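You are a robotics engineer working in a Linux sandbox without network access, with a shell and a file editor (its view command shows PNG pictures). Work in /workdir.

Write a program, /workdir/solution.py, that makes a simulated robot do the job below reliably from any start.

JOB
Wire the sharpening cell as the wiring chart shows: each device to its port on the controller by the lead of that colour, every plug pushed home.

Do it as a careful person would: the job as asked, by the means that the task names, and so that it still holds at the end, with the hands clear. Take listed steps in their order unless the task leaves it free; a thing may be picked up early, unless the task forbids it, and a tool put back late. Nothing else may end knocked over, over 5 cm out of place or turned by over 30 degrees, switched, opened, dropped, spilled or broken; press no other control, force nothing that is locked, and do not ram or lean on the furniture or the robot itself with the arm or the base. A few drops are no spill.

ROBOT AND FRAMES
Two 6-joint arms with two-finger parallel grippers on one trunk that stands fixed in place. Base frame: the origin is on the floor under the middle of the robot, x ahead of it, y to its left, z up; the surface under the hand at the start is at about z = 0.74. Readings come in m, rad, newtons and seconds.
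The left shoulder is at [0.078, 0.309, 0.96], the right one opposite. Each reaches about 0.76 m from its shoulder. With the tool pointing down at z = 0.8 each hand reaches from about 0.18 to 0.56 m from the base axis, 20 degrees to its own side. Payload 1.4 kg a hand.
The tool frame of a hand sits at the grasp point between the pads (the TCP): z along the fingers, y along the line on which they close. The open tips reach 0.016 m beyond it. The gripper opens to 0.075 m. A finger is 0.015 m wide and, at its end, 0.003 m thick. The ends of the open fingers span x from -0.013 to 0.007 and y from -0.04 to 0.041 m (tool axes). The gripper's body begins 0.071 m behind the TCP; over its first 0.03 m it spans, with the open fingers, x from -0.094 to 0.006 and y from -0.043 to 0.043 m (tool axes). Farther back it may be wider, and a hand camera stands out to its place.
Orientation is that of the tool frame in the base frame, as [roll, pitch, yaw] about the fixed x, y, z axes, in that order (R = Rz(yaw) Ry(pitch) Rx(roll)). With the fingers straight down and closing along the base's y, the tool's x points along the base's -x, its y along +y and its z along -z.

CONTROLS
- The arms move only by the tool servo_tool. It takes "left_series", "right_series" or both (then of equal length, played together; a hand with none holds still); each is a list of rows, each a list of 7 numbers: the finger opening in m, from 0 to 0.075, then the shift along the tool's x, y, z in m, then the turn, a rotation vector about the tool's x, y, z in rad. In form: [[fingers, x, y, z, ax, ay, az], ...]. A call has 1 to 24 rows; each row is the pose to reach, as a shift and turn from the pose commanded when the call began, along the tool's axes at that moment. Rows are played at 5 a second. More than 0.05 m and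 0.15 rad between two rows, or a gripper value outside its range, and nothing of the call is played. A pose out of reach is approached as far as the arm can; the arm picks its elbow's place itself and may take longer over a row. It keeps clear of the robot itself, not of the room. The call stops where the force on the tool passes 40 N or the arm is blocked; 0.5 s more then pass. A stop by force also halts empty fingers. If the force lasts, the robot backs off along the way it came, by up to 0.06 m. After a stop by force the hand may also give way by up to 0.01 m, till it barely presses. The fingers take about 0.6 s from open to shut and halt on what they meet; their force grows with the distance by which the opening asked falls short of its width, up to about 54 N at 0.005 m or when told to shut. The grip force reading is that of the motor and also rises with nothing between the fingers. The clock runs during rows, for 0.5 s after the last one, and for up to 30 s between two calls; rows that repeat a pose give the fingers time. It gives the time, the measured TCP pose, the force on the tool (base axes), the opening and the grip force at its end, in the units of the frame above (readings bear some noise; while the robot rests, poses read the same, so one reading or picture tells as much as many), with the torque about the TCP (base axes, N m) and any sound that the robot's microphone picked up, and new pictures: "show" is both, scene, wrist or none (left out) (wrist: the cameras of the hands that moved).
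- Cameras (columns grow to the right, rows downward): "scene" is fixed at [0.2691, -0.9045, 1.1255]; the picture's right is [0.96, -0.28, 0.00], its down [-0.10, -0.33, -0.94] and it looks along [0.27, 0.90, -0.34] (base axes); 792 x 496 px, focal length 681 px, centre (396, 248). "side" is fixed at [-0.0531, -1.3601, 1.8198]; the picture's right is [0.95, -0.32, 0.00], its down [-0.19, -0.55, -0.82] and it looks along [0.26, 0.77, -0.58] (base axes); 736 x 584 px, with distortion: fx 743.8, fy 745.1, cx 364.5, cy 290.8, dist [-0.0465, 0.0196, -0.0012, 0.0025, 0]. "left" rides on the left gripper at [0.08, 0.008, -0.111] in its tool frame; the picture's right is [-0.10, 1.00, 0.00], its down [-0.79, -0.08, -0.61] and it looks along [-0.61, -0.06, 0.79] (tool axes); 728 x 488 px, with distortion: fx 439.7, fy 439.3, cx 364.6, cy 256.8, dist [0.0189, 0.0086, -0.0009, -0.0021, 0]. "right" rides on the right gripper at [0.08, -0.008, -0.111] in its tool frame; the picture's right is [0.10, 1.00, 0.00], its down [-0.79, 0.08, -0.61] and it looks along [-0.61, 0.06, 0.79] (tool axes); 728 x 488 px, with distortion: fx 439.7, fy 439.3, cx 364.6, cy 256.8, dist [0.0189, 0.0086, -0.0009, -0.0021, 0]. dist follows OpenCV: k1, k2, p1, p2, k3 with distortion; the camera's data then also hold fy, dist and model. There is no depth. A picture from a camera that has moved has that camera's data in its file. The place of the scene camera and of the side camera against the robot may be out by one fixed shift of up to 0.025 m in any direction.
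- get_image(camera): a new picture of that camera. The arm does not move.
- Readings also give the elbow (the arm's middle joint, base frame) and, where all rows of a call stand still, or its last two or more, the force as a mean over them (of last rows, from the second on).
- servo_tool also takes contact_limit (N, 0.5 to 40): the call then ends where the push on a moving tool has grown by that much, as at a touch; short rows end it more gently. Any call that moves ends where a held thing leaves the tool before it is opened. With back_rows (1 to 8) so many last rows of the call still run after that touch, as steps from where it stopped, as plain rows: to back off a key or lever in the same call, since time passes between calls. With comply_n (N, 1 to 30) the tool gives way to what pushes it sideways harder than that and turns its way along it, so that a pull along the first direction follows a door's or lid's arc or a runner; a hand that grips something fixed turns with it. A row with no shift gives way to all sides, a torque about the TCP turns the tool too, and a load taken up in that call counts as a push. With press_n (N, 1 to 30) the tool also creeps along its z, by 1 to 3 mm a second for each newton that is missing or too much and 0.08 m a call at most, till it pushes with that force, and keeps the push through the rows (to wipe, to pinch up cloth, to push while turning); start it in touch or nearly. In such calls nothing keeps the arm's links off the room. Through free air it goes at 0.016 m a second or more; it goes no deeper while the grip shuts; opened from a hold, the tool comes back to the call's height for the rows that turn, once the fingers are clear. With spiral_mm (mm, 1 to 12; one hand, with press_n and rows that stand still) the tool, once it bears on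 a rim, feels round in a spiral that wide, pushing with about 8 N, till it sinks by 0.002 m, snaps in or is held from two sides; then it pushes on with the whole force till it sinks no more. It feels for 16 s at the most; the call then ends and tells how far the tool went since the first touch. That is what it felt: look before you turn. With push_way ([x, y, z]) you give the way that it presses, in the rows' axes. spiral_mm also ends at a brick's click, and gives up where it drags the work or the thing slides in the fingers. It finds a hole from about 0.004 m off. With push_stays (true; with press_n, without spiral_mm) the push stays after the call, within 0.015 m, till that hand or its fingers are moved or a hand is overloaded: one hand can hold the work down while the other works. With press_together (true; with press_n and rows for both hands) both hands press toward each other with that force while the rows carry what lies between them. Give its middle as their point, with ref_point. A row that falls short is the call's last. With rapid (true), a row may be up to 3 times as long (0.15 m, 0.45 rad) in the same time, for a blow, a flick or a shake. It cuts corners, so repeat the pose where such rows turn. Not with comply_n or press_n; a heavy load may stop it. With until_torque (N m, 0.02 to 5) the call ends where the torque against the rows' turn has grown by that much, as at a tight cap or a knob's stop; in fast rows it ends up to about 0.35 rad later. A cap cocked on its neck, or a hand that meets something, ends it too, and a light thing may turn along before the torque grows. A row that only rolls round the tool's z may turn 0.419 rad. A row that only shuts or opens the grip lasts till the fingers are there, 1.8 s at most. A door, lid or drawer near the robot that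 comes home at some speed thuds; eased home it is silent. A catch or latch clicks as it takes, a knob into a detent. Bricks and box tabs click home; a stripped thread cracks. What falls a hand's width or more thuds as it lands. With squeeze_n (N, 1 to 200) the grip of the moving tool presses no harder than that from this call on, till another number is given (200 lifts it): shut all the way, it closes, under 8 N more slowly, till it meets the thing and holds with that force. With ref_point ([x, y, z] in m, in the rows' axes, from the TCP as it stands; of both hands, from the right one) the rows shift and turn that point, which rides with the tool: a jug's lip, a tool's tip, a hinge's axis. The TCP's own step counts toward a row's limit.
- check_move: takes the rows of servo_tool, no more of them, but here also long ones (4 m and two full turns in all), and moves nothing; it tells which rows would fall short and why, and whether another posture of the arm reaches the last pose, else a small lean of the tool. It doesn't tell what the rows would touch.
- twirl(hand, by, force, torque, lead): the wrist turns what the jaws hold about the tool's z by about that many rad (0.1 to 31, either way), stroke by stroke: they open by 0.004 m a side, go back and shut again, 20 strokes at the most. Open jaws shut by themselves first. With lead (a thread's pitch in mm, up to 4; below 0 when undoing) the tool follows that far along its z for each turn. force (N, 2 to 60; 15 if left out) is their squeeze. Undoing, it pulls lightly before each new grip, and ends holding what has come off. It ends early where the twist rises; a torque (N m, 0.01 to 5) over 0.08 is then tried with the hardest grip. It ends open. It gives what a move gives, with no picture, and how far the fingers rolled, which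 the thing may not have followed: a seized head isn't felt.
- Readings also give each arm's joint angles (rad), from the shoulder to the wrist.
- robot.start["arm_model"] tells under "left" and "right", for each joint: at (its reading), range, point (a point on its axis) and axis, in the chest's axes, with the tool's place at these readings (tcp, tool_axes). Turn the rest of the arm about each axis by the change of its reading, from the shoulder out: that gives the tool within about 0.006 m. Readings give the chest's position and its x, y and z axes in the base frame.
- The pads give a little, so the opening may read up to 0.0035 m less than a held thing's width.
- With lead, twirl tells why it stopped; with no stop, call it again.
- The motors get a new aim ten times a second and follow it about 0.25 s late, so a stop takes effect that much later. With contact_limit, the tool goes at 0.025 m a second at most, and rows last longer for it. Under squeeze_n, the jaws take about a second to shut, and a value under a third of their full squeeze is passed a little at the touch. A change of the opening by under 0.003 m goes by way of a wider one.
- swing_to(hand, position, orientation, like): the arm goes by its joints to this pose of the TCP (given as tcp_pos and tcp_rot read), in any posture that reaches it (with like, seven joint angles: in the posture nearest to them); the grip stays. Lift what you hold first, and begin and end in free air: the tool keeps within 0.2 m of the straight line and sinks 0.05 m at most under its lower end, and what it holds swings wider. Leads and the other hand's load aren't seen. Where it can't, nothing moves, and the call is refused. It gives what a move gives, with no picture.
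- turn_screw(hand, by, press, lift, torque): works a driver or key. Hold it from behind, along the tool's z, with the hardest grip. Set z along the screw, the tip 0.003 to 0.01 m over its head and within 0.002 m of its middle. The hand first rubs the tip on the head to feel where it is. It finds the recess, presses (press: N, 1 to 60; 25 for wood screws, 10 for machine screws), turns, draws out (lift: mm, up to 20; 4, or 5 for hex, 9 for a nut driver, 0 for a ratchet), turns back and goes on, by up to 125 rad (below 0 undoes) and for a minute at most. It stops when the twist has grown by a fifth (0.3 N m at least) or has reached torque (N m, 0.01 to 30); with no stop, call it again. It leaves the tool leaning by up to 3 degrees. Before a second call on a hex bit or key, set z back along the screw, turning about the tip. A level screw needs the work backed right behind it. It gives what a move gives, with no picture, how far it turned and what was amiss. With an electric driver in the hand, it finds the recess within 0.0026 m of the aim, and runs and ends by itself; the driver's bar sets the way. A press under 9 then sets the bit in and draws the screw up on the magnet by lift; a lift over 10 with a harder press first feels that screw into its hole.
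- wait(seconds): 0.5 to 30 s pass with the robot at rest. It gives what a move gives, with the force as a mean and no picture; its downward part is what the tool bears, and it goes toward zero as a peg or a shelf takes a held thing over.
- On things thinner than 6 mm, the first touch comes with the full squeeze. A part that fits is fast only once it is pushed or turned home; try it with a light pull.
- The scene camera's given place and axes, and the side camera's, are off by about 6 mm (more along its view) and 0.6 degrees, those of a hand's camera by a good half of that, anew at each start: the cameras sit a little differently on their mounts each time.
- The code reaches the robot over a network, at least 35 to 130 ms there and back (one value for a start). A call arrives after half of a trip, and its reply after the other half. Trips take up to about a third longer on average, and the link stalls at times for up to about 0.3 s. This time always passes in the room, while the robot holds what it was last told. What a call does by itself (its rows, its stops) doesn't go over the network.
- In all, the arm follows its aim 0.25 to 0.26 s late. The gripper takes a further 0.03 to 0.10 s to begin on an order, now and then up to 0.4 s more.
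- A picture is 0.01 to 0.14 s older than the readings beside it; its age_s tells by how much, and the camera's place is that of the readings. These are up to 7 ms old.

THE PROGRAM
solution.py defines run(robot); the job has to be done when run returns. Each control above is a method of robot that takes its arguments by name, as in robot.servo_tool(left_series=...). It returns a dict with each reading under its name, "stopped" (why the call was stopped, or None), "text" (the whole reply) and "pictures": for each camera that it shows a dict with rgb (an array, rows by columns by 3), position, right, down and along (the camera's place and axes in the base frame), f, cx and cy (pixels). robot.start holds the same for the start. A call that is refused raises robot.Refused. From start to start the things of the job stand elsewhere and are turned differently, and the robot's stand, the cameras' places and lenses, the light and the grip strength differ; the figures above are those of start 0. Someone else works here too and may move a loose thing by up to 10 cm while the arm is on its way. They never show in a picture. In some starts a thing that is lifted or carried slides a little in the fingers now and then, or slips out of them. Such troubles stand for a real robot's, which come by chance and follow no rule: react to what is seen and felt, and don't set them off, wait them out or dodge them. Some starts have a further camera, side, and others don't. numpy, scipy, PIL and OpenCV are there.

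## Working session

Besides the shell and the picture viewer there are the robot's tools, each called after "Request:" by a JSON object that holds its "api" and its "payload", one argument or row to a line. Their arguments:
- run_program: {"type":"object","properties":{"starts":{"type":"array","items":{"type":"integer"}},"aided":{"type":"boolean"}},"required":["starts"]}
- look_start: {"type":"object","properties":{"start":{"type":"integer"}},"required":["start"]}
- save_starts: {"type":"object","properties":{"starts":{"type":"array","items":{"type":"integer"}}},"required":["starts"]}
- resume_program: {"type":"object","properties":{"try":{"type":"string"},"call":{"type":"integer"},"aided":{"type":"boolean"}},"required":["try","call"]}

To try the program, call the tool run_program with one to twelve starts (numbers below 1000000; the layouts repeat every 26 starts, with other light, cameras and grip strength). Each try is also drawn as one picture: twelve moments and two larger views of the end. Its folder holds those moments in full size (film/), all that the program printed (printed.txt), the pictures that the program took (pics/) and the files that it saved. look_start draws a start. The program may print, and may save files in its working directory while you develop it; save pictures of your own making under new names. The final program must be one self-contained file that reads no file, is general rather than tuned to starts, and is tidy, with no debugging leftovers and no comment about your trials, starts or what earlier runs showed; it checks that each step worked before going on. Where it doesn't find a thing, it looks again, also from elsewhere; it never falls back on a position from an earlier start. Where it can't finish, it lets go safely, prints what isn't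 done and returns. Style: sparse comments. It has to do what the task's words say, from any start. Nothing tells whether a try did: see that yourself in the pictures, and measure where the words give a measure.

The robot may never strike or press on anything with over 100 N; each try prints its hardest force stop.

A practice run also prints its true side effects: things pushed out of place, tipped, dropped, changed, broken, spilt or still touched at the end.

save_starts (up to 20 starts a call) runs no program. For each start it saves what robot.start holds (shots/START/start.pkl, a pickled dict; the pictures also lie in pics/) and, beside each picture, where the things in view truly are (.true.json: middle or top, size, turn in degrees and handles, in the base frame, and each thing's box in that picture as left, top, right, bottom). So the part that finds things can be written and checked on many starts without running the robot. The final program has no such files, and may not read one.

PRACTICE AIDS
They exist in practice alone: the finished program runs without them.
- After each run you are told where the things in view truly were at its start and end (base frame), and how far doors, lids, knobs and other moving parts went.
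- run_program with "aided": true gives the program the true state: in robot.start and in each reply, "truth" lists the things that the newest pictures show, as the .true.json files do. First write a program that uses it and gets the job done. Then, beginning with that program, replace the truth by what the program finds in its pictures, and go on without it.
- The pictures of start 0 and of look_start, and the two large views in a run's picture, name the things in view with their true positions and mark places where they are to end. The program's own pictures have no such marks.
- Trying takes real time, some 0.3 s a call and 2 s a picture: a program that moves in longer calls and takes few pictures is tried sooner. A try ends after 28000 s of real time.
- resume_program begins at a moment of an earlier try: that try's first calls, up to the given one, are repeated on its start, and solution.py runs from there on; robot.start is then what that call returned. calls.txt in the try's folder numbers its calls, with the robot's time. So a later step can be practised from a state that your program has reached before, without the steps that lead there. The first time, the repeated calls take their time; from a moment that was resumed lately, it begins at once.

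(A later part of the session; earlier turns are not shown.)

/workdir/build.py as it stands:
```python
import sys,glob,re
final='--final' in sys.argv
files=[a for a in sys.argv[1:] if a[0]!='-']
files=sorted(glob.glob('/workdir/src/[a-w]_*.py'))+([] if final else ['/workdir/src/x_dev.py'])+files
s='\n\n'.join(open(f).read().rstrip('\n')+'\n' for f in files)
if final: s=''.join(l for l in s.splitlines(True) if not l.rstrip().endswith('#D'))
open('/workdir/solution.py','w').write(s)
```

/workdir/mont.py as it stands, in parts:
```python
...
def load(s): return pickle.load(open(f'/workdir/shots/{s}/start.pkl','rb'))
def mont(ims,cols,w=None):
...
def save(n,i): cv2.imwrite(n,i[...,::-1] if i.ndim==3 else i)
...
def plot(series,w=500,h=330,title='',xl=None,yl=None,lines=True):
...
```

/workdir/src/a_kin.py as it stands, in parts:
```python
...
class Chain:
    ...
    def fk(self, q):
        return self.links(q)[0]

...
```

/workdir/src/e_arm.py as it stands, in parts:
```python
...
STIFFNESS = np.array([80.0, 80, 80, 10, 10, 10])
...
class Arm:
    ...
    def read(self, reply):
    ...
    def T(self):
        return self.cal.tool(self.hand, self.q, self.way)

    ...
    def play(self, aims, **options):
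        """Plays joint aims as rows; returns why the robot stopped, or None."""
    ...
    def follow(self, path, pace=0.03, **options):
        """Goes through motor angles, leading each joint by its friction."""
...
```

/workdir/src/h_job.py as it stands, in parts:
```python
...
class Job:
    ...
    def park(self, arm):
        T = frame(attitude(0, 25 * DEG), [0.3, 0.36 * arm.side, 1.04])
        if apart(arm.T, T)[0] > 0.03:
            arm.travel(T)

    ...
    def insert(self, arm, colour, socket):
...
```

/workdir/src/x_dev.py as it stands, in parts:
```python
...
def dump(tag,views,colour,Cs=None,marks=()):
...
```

Request:
{"api": "run_program", "payload": {
  "starts": [3],
  "aided": true
}}

```text
start 3: the program ran to its end; ended at 89 s after 85 calls; force stops 0; side effects: none; picture: runs/023_start3/film.png
truly, at the start (base frame, m): blue lead middle [0.718, 0.242, 0.742]; blue plug middle [0.657, 0.339, 0.745], turned -119.0 degrees; blue plug middle [0.589, 0.217, 0.745], turned -119.0 degrees; yellow lead middle [0.702, 0.039, 0.744]; yellow plug middle [0.629, 0.082, 0.746], turned -101.0 degrees; yellow plug middle [0.602, -0.056, 0.746], turned -101.0 degrees; green lead middle [0.709, -0.053, 0.744]; green plug middle [0.589, 0.003, 0.746], turned -77.0 degrees; green plug middle [0.62, -0.133, 0.746], turned -79.0 degrees; red lead middle [0.66, -0.205, 0.743]; red plug middle [0.545, -0.156, 0.746], turned -81.0 degrees; red plug middle [0.573, -0.293, 0.746], turned -79.0 degrees
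truly, at the end (base frame, m): blue lead middle [0.718, 0.242, 0.742]; blue plug middle [0.657, 0.339, 0.745], turned -119.0 degrees; blue plug middle [0.589, 0.217, 0.745], turned -119.0 degrees; yellow lead middle [0.702, 0.039, 0.744]; yellow plug middle [0.629, 0.082, 0.746], turned -101.0 degrees; yellow plug middle [0.602, -0.056, 0.746], turned -101.0 degrees; green lead middle [0.709, -0.053, 0.744]; green plug middle [0.589, 0.003, 0.746], turned -77.0 degrees; green plug middle [0.62, -0.133, 0.746], turned -79.0 degrees; red lead middle [0.66, -0.205, 0.743]; red plug middle [0.545, -0.156, 0.746], turned -81.0 degrees; red plug middle [0.573, -0.293, 0.746], turned -79.0 degrees; door lever middle [0.139, 0.672, 1.021], turned to -0.0 degrees (shut 0.0, open 40.0); wiring chart middle [0.841, -0.008, 0.888], turned -90.0 degrees
truly, parts that move: door lever turns from 0 (shut) to 40 (open) degrees: -0 at the start, -0 to -0 on the way, -0 at the end
time_s: 88.6
left_tcp_pos: [0.2967, 0.3606, 1.0436]
left_tcp_rot: [3.14, 0.456, 3.136]
left_wrist_force: [0.3, 0.3, -0.6]
left_wrist_torque: [0.01, 0.03, 0.03]
left_finger_gap: 0.075
left_finger_force: 0.2
left_joint angles: [-0.29, -0.318, 0.0, 1.854, 1.166, 1.445, -0.265]
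left_elbow: [0.0007, 0.2821, 1.2127]
right_tcp_pos: [0.5031, 0.1192, 0.9225]
right_tcp_rot: [2.053, -0.276, 3.026]
right_wrist_force: [-1.9, -1.9, -1.0]
right_wrist_torque: [-0.04, -0.05, -0.02]
right_finger_gap: 0.075
right_finger_force: 0.0
right_joint angles: [0.497, 1.114, 0.0, 0.846, 0.443, 0.648, 1.161]
right_elbow: [0.2837, -0.176, 1.0766]
right joints allow a turn about the tool's z of: [0.873, -3.316]
chest position: [-0.0001, 0.0, 0.96]
chest axes: [[1.0, 0.0, 0.0], [0.0, 1.0, 0.0], [0.0, 0.0, 1.0]]
```

```bash
cd /workdir; cat > tmp/r1.py <<'E'
import sys; sys.path.insert(0,'/workdir')
from dev import *
R=pickle.load(open('/workdir/runs/023_start3/R.pkl','rb'))
A=np.array([r[1] for r in R]);Q=np.array([r[2] for r in R]);Q2=np.array([r[3] for r in R]);tau=np.array([r[5].T@r[4] for r in R]); n=np.arange(len(R))
ims=[]
for j in range(6):
    ims.append(plot([(n,(A-A[0])[:,j]*1e3),(n,(Q[:,j]-A[0,j])*1e3),(n,(Q2[:,j]-A[0,j])*1e3)],460,260,'joint %d aim red, q green/blue'%j))
for j in range(6):
    ims.append(plot([(n,(A-Q)[:,j]*1e3),(n,-tau[:,j]/STIFFNESS[j]*1e3)],460,260,'joint %d lag red, -tau/K green'%j))
save('/tmp/a.png',mont(ims,3))
E
python3 tmp/r1.py
```

```text
(no output)
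```

View /tmp/a.png

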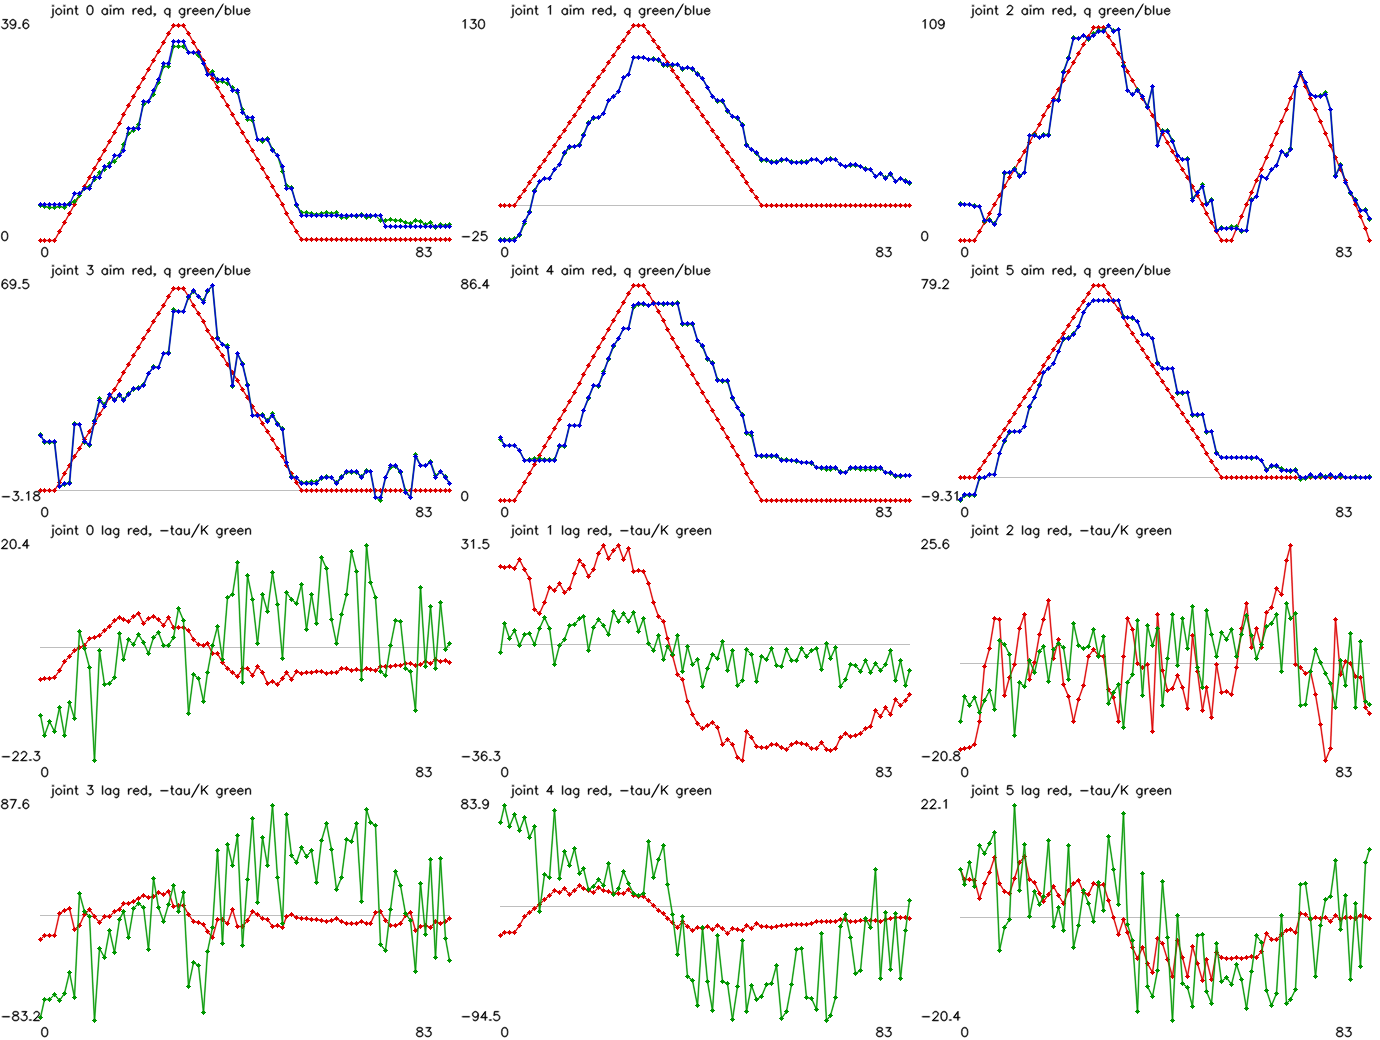

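```bash
cd /workdir && cat > tmp/y_a.py <<'E'
def run(robot):
    job=Job(robot); arm=job.arms[1]; R=[]
    job.cal.place=np.array([.4,.02])
    job.park(job.arms[0])
    def rec(tag):
        r=arm.reply; R.append((tag,arm.aim_q.copy(),arm.q.copy(),r['time_s']))
    def swing(q):
        T=arm.chain.fk(q); arm.aim,arm.aim_q=T,q.copy()
        arm.read(robot.swing_to(hand='right',position=T[:3,3].tolist(),orientation=Rot.from_matrix(T[:3,:3]).as_euler('xyz').tolist(),like=np.insert(q,2,0).tolist()))
    E=np.eye(6)
    arm.follow([np.array([.5,1.08,.85,.45,.65,1.15])]); rec('start')
    for way in (1,-1):
        for k in range(14): swing(arm.aim_q+way*.006*E[2]); rec('swing')
    for k in range(10):
        a=arm.aim_q+.01*E[5]; arm.play([a,a]); rec('roll')
    for k in range(10):
        a=arm.aim_q+.004*E[0]; arm.play([a,a]); rec('base')
    arm.follow([np.array([.5,.5,1.55,.4,.65,1.15])]); rec('start')
    for way in (1,-1):
        for k in range(14):
            a=arm.aim_q+way*.006*E[2]; arm.play([a,a]); rec('elbow')
    pickle.dump(R,open('R.pkl','wb'))
E
python3 build.py tmp/y_a.py
```

```text
(no output)
```

Request:
{"api": "run_program", "payload": {
  "starts": [3],
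  "aided": true
}}

```text
start 3: the program ran to its end; ended at 77 s after 79 calls; force stops 0; side effects: none; picture: runs/024_start3/film.png
truly, at the start (base frame, m): blue lead middle [0.718, 0.242, 0.742]; blue plug middle [0.657, 0.339, 0.745], turned -119.0 degrees; blue plug middle [0.589, 0.217, 0.745], turned -119.0 degrees; yellow lead middle [0.702, 0.039, 0.744]; yellow plug middle [0.629, 0.082, 0.746], turned -101.0 degrees; yellow plug middle [0.602, -0.056, 0.746], turned -101.0 degrees; green lead middle [0.709, -0.053, 0.744]; green plug middle [0.589, 0.003, 0.746], turned -77.0 degrees; green plug middle [0.62, -0.133, 0.746], turned -79.0 degrees; red lead middle [0.66, -0.205, 0.743]; red plug middle [0.545, -0.156, 0.746], turned -81.0 degrees; red plug middle [0.573, -0.293, 0.746], turned -79.0 degrees
truly, at the end (base frame, m): blue lead middle [0.718, 0.242, 0.742]; blue plug middle [0.657, 0.339, 0.745], turned -119.0 degrees; blue plug middle [0.589, 0.217, 0.745], turned -119.0 degrees; yellow lead middle [0.702, 0.039, 0.744]; yellow plug middle [0.629, 0.082, 0.746], turned -101.0 degrees; yellow plug middle [0.602, -0.056, 0.746], turned -101.0 degrees; green lead middle [0.709, -0.053, 0.744]; green plug middle [0.589, 0.003, 0.746], turned -77.0 degrees; green plug middle [0.62, -0.133, 0.746], turned -79.0 degrees; red lead middle [0.66, -0.205, 0.743]; red plug middle [0.545, -0.156, 0.746], turned -81.0 degrees; red plug middle [0.573, -0.293, 0.746], turned -79.0 degrees; door lever middle [0.139, 0.672, 1.021], turned to -0.0 degrees (shut 0.0, open 40.0)
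truly, parts that move: door lever turns from 0 (shut) to 40 (open) degrees: -0 at the start, -0 to -0 on the way, -0 at the end
```

```bash
cd /workdir; cat > tmp/r1.py <<'E'
import sys; sys.path.insert(0,'/workdir')
from dev import *
R=pickle.load(open('/workdir/runs/024_start3/R.pkl','rb'))
ims=[]
for a,b in ((0,49),(49,99)):
    A=np.array([r[1] for r in R[a:b]]);Q=np.array([r[2] for r in R[a:b]]); n=np.arange(len(A))
    for j in (1,2,3):
        ims.append(plot([(n,(A-A[0])[:,j]*1e3),(n,(Q[:,j]-A[0,j])*1e3)],460,260,'joint %d aim red, q green'%j))
save('/tmp/a.png',mont(ims,3)); print(np.diff([r[3] for r in R])[[0,1,2,30,31]])
E
python3 tmp/r1.py
```

```text
[0.8 0.8 0.7 1.  1. ]
```

View /tmp/a.png

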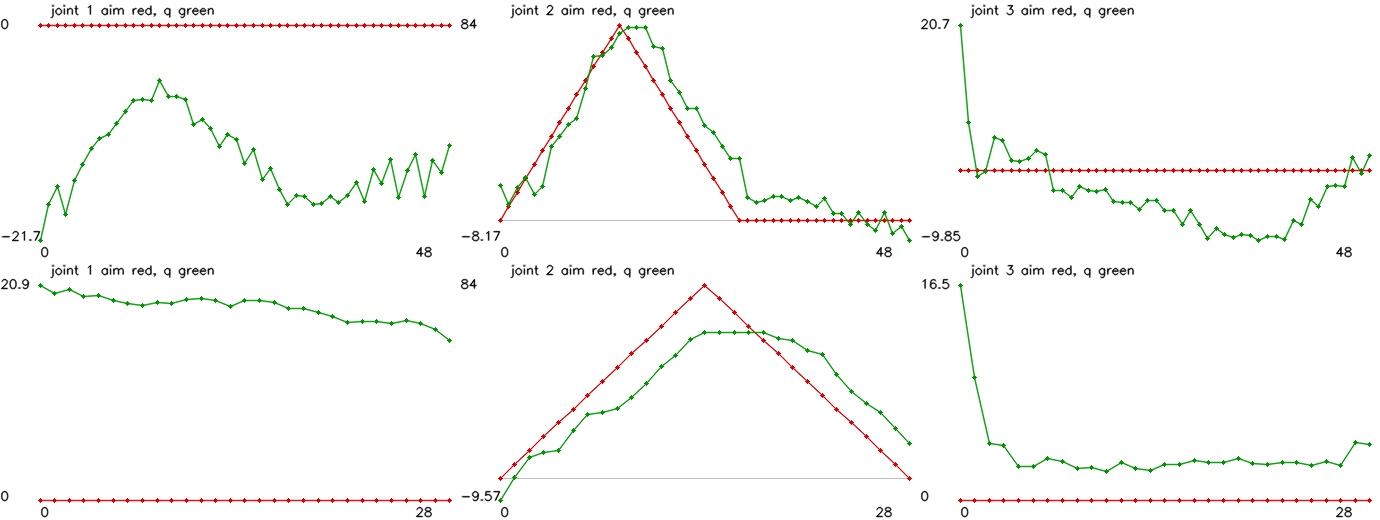

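```bash
cd /workdir; wc -l src/*.py
```

```text
  157 src/a_kin.py
  222 src/b_vision.py
  195 src/c_calib.py
   93 src/d_room.py
  243 src/e_arm.py
  157 src/f_plan.py
   58 src/g_find.py
  366 src/h_job.py
   81 src/x_dev.py
    3 src/y_1.py
   24 src/y_2.py
 1599 total
```

```bash
cd /workdir; cat src/a_kin.py src/b_vision.py
```

```text
import numpy as np
import cv2
from scipy.spatial import cKDTree
from scipy.spatial.transform import Rotation as Rot

JOINTS = [0, 1, 3, 4, 5, 6]
DOWN = np.diag([-1.0, 1.0, -1.0])
EX, EY, EZ = np.eye(3)
DEG = np.pi / 180


def norm(v):
    return float(np.linalg.norm(v))


def unit(v):
    return np.asarray(v, float) / (norm(v) + 1e-12)


def rot(w):
    return cv2.Rodrigues(np.asarray(w, float).reshape(3))[0]


def rotvec(R):
    return Rot.from_matrix(R).as_rotvec()


def turns(axis, angles):
    angles = np.asarray(angles, float)
    return Rot.from_rotvec(np.outer(angles.ravel(), axis)).as_matrix().reshape(angles.shape + (3, 3))


def frame(R, p):
    R, p = np.asarray(R), np.asarray(p)
    T = np.zeros(np.broadcast_shapes(R.shape[:-2], p.shape[:-1]) + (4, 4))
    T[..., :3, :3], T[..., :3, 3], T[..., 3, 3] = R, p, 1
    return T


def shifted(T, d):
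    return frame(T[..., :3, :3], T[..., :3, 3] + d)


def backed(T, distance):
    return shifted(T, -distance * T[..., :3, 2])


def inv(T):
    R = np.swapaxes(T[..., :3, :3], -1, -2)
    return frame(R, -(R @ T[..., :3, 3:])[..., 0])


def apply(T, p):
    p = np.asarray(p, float)
    return p @ np.swapaxes(T[..., :3, :3], -1, -2) + (T[..., None, :3, 3] if p.ndim > 1 else T[..., :3, 3])


def wrap(a):
    return (a + np.pi) % (2 * np.pi) - np.pi


def squared(M):
    u, _, vt = np.linalg.svd(M)
    return u @ vt


def between(A, B, s):
    R = rot(s * rotvec(B[:3, :3] @ A[:3, :3].T)) @ A[:3, :3]
    return frame(R, A[:3, 3] + s * (B[:3, 3] - A[:3, 3]))


def apart(A, B):
    return norm(A[:3, 3] - B[:3, 3]), norm(rotvec(A[:3, :3] @ B[:3, :3].T))


def attitude(yaw=0.0, lean=0.0, side=0.0):
    """Fingers down, leaned away from the camera's side, then sideways, then turned about the vertical."""
    return turns(EZ, yaw) @ turns(EX, side) @ turns(-EY, lean) @ DOWN


class Chain:
    """Kinematics of one arm in the base frame."""

    def __init__(self, model, chest):
        self.q0 = np.array(model['at'])[JOINTS]
        self.lo, self.hi = np.array(model['range'])[JOINTS].T
        self.point = np.array(model['point'])[JOINTS] + chest
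        self.axis = np.array([unit(a) for a in np.array(model['axis'])[JOINTS]])
        self.T0 = frame(squared(np.array(model['tool_axes']).T), np.array(model['tcp']) + chest)
        self.square = np.array([0, 0, 1, 1, 1, 0]) * np.pi / 2
        T, p, a = self.links(self.square)
        self.signs = np.sign([a[0, 2], a[4, 0], a[5, 2]])
        self.foot = p[0, :2]
        wrist = np.array([p[5, 0], p[5, 1], p[4, 2]])
        self.wrist = apply(inv(T), wrist)
        self.drop = p[3, 2] - p[4, 2]
        self.shoulder = np.array([p[1, 0] - p[0, 0], p[1, 2]])
        self.upper, self.fore = norm(p[2] - p[1]), norm(p[3] - p[2])
        self.crook = np.arctan2(p[3, 0] - p[2, 0], p[3, 2] - p[2, 2])
        self.lo[2] = max(self.lo[2], np.pi / 2 - self.crook + 0.2)

    def links(self, q):
        R, p = np.eye(3), np.zeros(3)
        points, axes = np.zeros((6, 3)), np.zeros((6, 3))
        for i in range(6):
            points[i], axes[i] = R @ self.point[i] + p, R @ self.axis[i]
            R = R @ rot(self.axis[i] * (q[i] - self.q0[i]))
            p = points[i] - R @ self.point[i]
        return frame(R, p) @ self.T0, points, axes

    def fk(self, q):
        return self.links(q)[0]

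    def jacobian(self, q):
        T, points, axes = self.links(q)
        return T, np.vstack([np.cross(axes, T[:3, 3] - points).T, axes.T])

    def ik(self, T):
        """Elbow-up joint angles for one pose or many, limits unchecked; NaN beyond the arm's length."""
        w = apply(T, self.wrist)
        dx, dy = w[..., 0] - self.foot[0], w[..., 1] - self.foot[1]
        yaw = np.arctan2(dy, dx)
        M = turns(-EZ, yaw) @ T[..., :3, :3] @ DOWN
        pitch, side = np.arctan2(M[..., 0, 2], M[..., 2, 2]), np.arcsin(np.clip(-M[..., 1, 2], -1, 1))
        roll = np.arctan2(M[..., 1, 0], M[..., 1, 1])
        r = np.hypot(dx, dy) + self.drop * np.sin(pitch) - self.shoulder[0]
        z = w[..., 2] + self.drop * np.cos(pitch) - self.shoulder[1]
        c = (r * r + z * z - self.upper ** 2 - self.fore ** 2) / (2 * self.upper * self.fore)
        bend = np.arccos(np.where(np.abs(c) < 0.975, c, np.nan))
        lift = np.arctan2(r, z) - np.arctan2(self.fore * np.sin(bend), self.upper + self.fore * c)
        elbow = bend - self.crook
        s = self.signs
        return self.square + np.stack([s[0] * yaw, lift, elbow, pitch - lift - elbow, s[1] * side, s[2] * roll], -1)

    def skeleton(self, q):
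        """For many postures: the tool's pose, and the places of the elbow and the two wrist joints."""
        yaw, lift, elbow, pitch, side, roll = (q - self.square).T
        yaw, side, roll, pitch = yaw * self.signs[0], side * self.signs[1], roll * self.signs[2], pitch + lift + elbow
        angles = np.c_[lift, lift + elbow + self.crook, pitch]
        lengths = [self.upper, self.fore, -self.drop]
        r = self.shoulder[0] + np.cumsum(np.sin(angles) * lengths, 1)
        z = self.shoulder[1] + np.cumsum(np.cos(angles) * lengths, 1)
        points = np.stack([self.foot[0] + r * np.cos(yaw)[:, None], self.foot[1] + r * np.sin(yaw)[:, None], z], -1)
        R = turns(EZ, yaw) @ turns(EY, pitch) @ turns(EX, side) @ turns(EZ, roll) @ DOWN
        return frame(R, points[:, 2] - R @ self.wrist), points

    def margin(self, q):
        return np.nan_to_num(np.minimum(q - self.lo, self.hi - q).min(-1), nan=-1.0)

    def weight_torque(self, q):
        T, p, a = self.links(q)
        parts = [(1.3, (p[1] + p[2]) / 2, 1), (1.0, (p[2] + p[3]) / 2, 2), (1.2, apply(T, [-0.044, 0, -0.15]), 5)]
        tau = np.zeros(6)
        for mass, centre, last in parts:
            d = centre - p[:last + 1]
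            tau[:last + 1] += 9.8 * mass * (d[:, 0] * a[:last + 1, 1] - d[:, 1] * a[:last + 1, 0])
        return tau
TABLE, TOP = 0.74, 0.77
HUES = {'red': (0, 20), 'yellow': (46, 20), 'green': (132, 38), 'blue': (220, 28)}
# Half sizes of the body (thickness, width, length), and the pin's length and half width.
PLUGS = {'red': ((0.0065, 0.0065, 0.0135), 0.009, 0.00275), 'yellow': ((0.0065, 0.0065, 0.0135), 0.014, 0.00175),
         'green': ((0.0065, 0.0065, 0.0135), 0.014, 0.00175), 'blue': ((0.005, 0.0085, 0.013), 0.01, 0.006)}
BEVEL = 0.0018
THIN, FAT = 0.5, 0.6
CORNERS = np.array([[i, j, k] for i in (-1, 1) for j in (-1, 1) for k in (-1, 1)], float)


def disc(size):
    size = int(size) | 1
    return cv2.getStructuringElement(cv2.MORPH_ELLIPSE, (size, size))


def sample(image, uv):
    uv = np.asarray(uv, np.float32).reshape(1, -1, 2)
    return cv2.remap(image, uv[..., 0], uv[..., 1], cv2.INTER_LINEAR, borderMode=cv2.BORDER_REPLICATE)[0]


def segment_distance(p, a, b):
    s = np.clip((p - a) @ (b - a) / ((b - a) @ (b - a) + 1e-12), 0, 1)
    return np.linalg.norm(p - a - s[:, None] * (b - a), axis=1)


class View:
    """An undistorted, white-balanced picture; T is the camera's pose."""

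    def __init__(self, picture):
        self.f = np.array([picture['f'], picture.get('fy', picture['f'])], float)
        self.c = np.array([picture['cx'], picture['cy']], float)
        self.T = frame(squared(np.c_[picture['right'], picture['down'], picture['along']]), picture['position'])
        rgb = np.ascontiguousarray(picture['rgb'])
        self.size = np.array(rgb.shape[1::-1])
        if picture.get('dist') is not None:
            K = np.array([[self.f[0], 0, self.c[0]], [0, self.f[1], self.c[1]], [0, 0, 1]])
            maps = cv2.initUndistortRectifyMap(K, np.array(picture['dist'], float), None, K,
                                               rgb.shape[1::-1], cv2.CV_32FC1)
            rgb = cv2.remap(rgb, *maps, cv2.INTER_CUBIC, borderMode=cv2.BORDER_REPLICATE)
        rgb = cv2.GaussianBlur(rgb.astype(np.float32), (0, 0), 0.6) + 2
        few = rgb[::4, ::4].reshape(-1, 3)
        light = few[few.sum(1) >= np.percentile(few.sum(1), 60)]
        warm = light[:, 0] / light[:, 2]
        self.rgb = rgb / np.median(light[warm >= np.percentile(warm, 40)], axis=0).astype(np.float32)
        self.grey = self.rgb.mean(2)
        self.hue, self.sat, self.val = cv2.split(cv2.cvtColor(self.rgb, cv2.COLOR_RGB2HSV))
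        self.masks = {}
        self.hands = np.zeros((0, 4))

    def pixels(self, points):
        return points[..., :2] / np.maximum(points[..., 2:], 1e-3) * self.f + self.c

    def project(self, points):
        return self.pixels(apply(inv(self.T), points))

    def inside(self, uv, border=0):
        return np.all((uv >= border) & (uv <= self.size - 1 - border), axis=-1)

    def rays(self, uv):
        uv = np.asarray(uv, float)
        return np.concatenate([(uv - self.c) / self.f, np.ones(uv.shape[:-1] + (1,))], -1) @ self.T[:3, :3].T

    def on_level(self, uv, z):
        rays = self.rays(uv)
        return self.T[:3, 3] + rays * (z - self.T[2, 3]) / np.minimum(rays[..., 2:], -1e-3)

    def scale(self, point):
        return self.f[0] / max(apply(inv(self.T), point)[2], 0.02)

    def behind_hands(self, points):
        """Which points, given in the camera's frame, the spheres of the hands may cover."""
        distance = np.linalg.norm(points, axis=1, keepdims=True)
        along = points / distance @ self.hands[:, :3].T
        beside = (self.hands[:, :3] ** 2).sum(1) - along ** 2
        radius = self.hands[:, 3]
        return ((beside < radius ** 2) & (along > radius) & (along < distance + 0.5 * radius)).any(1)

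    def tint(self, colour):
        """How much of each pixel has that colour, from 0 to 1."""
        if colour not in self.masks:
            hue, span = HUES[colour]
            chroma = self.sat * self.val * (np.abs((self.hue - hue + 180) % 360 - 180) < span)
            strong = chroma * ((self.sat > 0.48) & (chroma > 0.09))
            near = cv2.dilate(strong, disc(5))
            self.masks[colour] = np.where(near > 0, np.minimum(chroma / (near + 1e-6), 1), 0).astype(np.float32)
        return self.masks[colour]

    def marks(self):
        """Dark marks on the level of the box tops: pixel, place, length, width, fullness and direction."""
        ground = cv2.morphologyEx(self.grey, cv2.MORPH_CLOSE, np.ones((29, 29), np.uint8))
        dark = 1 - self.grey / ground
        mask = (dark > 0.33) & (dark > 0.55 * cv2.dilate(dark, disc(7))) & (ground > 0.25)
        count, labels, stats, _ = cv2.connectedComponentsWithStats(mask.astype(np.uint8))
        found = []
        for i in range(1, count):
            x, y, w, h, area = stats[i]
            if not 5 <= area <= 1500 or not self.inside(np.array([[x, y], [x + w, y + h]]), 2).all():
                continue
            v, u = np.nonzero(labels[y:y + h, x:x + w] == i)
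            u, v = u + x, v + y
            if self.sat[v, u].mean() > 0.55 and self.val[v, u].mean() > 0.2:
                continue
            places = self.on_level(np.c_[u, v], TOP)[:, :2]
            weight = np.abs(self.rays(np.c_[u, v])[:, 2]) ** -3
            middle = np.average(places, axis=0, weights=weight * dark[v, u])
            spread, axes = np.linalg.eigh(np.cov(places.T))
            width, length = np.sqrt(12 * np.maximum(spread, 1e-9))
            patch = weight.sum() * (self.T[2, 3] - TOP) ** 2 / self.f.prod()
            found.append([*self.project([*middle, TOP]), *middle, length, width, patch / (length * width),
                          abs(axes[0, 1])])
        return np.array(found).reshape(-1, 8)


def outline_field(view, colour, centre, reach):
    """Signed distance (px, positive outside) to the colour's outline around a pixel."""
    lo = np.clip(np.floor(centre - reach), 0, view.size - 8).astype(int)
    hi = np.clip(np.ceil(centre + reach), lo + 8, view.size).astype(int)
    zoom = 3
    tint = cv2.resize(view.tint(colour)[lo[1]:hi[1], lo[0]:hi[0]], None, fx=zoom, fy=zoom,
                      interpolation=cv2.INTER_LINEAR)
    mask = (tint > 0.5).astype(np.uint8)
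    outside = np.minimum(cv2.distanceTransform(1 - mask, cv2.DIST_L2, 5), 500)
    within = np.minimum(cv2.distanceTransform(mask, cv2.DIST_L2, 5), 500)
    field = cv2.GaussianBlur(np.where(mask, 0.5 - within, outside - 0.5).astype(np.float32) / zoom, (0, 0), 1.5)
    return lambda uv: sample(field, (uv - lo + 0.5) * zoom - 0.5)


def plug_outline(view, colour, C):
    """Points of the body's silhouette edges (plug frame) and their outward normals, for the plug at C in the camera."""
    half, pin, pin_half = PLUGS[colour]
    corners = CORNERS * (np.array(half) - BEVEL)
    uv = view.pixels(apply(C, corners))
    hull = cv2.convexHull(uv.astype(np.float32), returnPoints=False).ravel()
    scale = view.f[0] / max(C[2, 3], 0.02)
    points, normals = [], []
    for a, b in zip(hull, np.roll(hull, -1)):
        count = int(np.ceil(norm(uv[b] - uv[a]) / scale / 0.0013))
        n = unit([uv[b, 1] - uv[a, 1], uv[a, 0] - uv[b, 0]])
        n *= np.sign(n @ (uv[a] - uv.mean(0)))
        points += [corners[a] + (corners[b] - corners[a]) * (k + 0.5) / count for k in range(count)]
        normals += [n] * count
    points, normals = np.array(points), np.array(normals)
    at = view.pixels(apply(C, points)) + normals * BEVEL * scale
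    ends = view.pixels(apply(C, np.outer([-half[2] - 0.012, -half[2], half[2], half[2] + pin], EZ)))
    keep = segment_distance(at, ends[0], ends[1]) > 0.0042 * scale
    if C[:3, 2] @ (C[:3, 3] + C[:3, 2] * half[2]) < 0:
        keep &= segment_distance(at, ends[2], ends[3]) > (pin_half + 0.0006) * scale
    return points[keep], normals[keep]


def fit_plug(views, colour, T0, sigma, cameras=None, loose=0.004):
    """Fits the plug's pose (z toward the pin, y across its width) to its outlines.

    sigma is the allowed spread of shift and turn along the axes of the frame that T0 is given in;
    the cameras after the first may be out of place by loose, and each outline may be a little fat or thin.
    Returns the pose, the share of the outline that agrees, and the share that is seen to disagree.
    """
    cameras = [inv(c) for c in (cameras or [v.T for v in views])]
    fields = []
    for view, cam in zip(views, cameras):
        p = apply(cam, T0[:3, 3])
        fields.append(outline_field(view, colour, view.pixels(p), 0.045 * view.f[0] / max(p[2], 0.05)))
    sigma = np.r_[sigma, [1e-6] * 3, FAT, ([loose] * 3 + [FAT]) * (len(views) - 1)]
    x = np.zeros(len(sigma))
    agree = disagree = 0.0
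    for slack in (0.004, 0.004, 0.003, 0.003, 0.002, 0.002, 0.001, 0.001, 0.0006, 0.0006, 0.0005, 0.0005):
        T = frame(rot(x[3:6]) @ T0[:3, :3], T0[:3, 3] + x[:3])
        H, g, good, bad = np.diag(sigma ** -2.0), x / sigma ** 2, [], []
        for k, (view, cam, field) in enumerate(zip(views, cameras, fields)):
            at = np.r_[:6, 6 + 4 * k:10 + 4 * k]
            C = cam @ shifted(T, x[at[6:9]])
            points, normals = plug_outline(view, colour, C)
            if len(points) < 4:
                return T, 0.0, 1.0
            P = apply(C, points)
            scale = view.f[0] / np.maximum(P[:, 2], 0.02)
            uv = view.pixels(P) + normals * (BEVEL * scale + x[at[9]] - THIN)[:, None]
            r = field(uv)
            slope = np.c_[field(uv + [1, 0]) - field(uv - [1, 0]), field(uv + [0, 1]) - field(uv - [0, 1])] / 2
            facing = (slope * normals).sum(1)
            hidden = (~view.inside(uv, 1) | (r > 1.0) & (sample(view.val, uv - normals) < 0.3)
                      | (r > -1.0) & view.behind_hands(P + np.insert(normals, 2, 0, axis=1) * BEVEL))
            weight = ~hidden * (facing > 0.3) / (1 + (r / np.maximum(slack * scale, 0.8)) ** 2)
            dP = np.c_[normals, -(normals * P[:, :2]).sum(1) / P[:, 2]] * scale[:, None] @ cam[:3, :3]
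            J = np.c_[dP, np.cross(points @ T[:3, :3].T, dP), dP, np.ones(len(r))]
            H[np.ix_(at, at)] += J.T @ (J * weight[:, None])
            g[at] += J.T @ (weight * r)
            close = np.abs(r) < np.maximum(0.0007 * scale, 1.1)
            good.append(close & ~hidden)
            bad.append(~close & ~hidden)
            view.fitted = C
            view.fat, view.res = x[at[9]], (points, normals, r, weight)  #D
        step = np.linalg.solve(H, -g)
        x += step / max(1.0, norm(step[:3]) / 0.008, norm(step[3:6]) / 0.3)
        agree, disagree = np.concatenate(good).mean(), np.concatenate(bad).mean()
    return frame(rot(x[3:6]) @ T0[:3, :3], T0[:3, 3] + x[:3]), float(agree), float(disagree)


def lying(colour, place, yaw, level=TABLE):
    along = np.array([np.cos(yaw), np.sin(yaw), 0])
    return frame(np.c_[EZ, np.cross(along, EZ), along], [place[0], place[1], level + PLUGS[colour][0][0]])


def fingertips(view, mount):
    """Pixels of the two open fingers' tips, or None where they do not stand out."""
    found = []
    for uv in view.pixels(apply(inv(mount), FINGERTIPS)):
        x, y = np.round(uv).astype(int) - 40
        patch = cv2.resize(view.grey[y:y + 90, x:x + 80], None, fx=4, fy=4, interpolation=cv2.INTER_LINEAR)
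        ground, finger = np.median(patch[:60]), np.percentile(patch[-60:], 8)
        if ground < 1.8 * finger:
            return None
        _, labels = cv2.connectedComponents((patch < (ground + finger) / 2).astype(np.uint8))
        v, u = np.nonzero(labels == labels[-20, np.argmin(patch[-20])])
        end = v < v.min() + 12
        if v.min() < 8 or np.ptp(u[end]) > 64:
            return None
        found.append([x + (u[end].mean() + 0.5) / 4 - 0.5, y + v.min() / 4 - 0.5])
    return np.array(found)


FINGERTIPS = np.array([[0.006, -0.039, 0.0152], [0.006, 0.039, 0.0152]])
```

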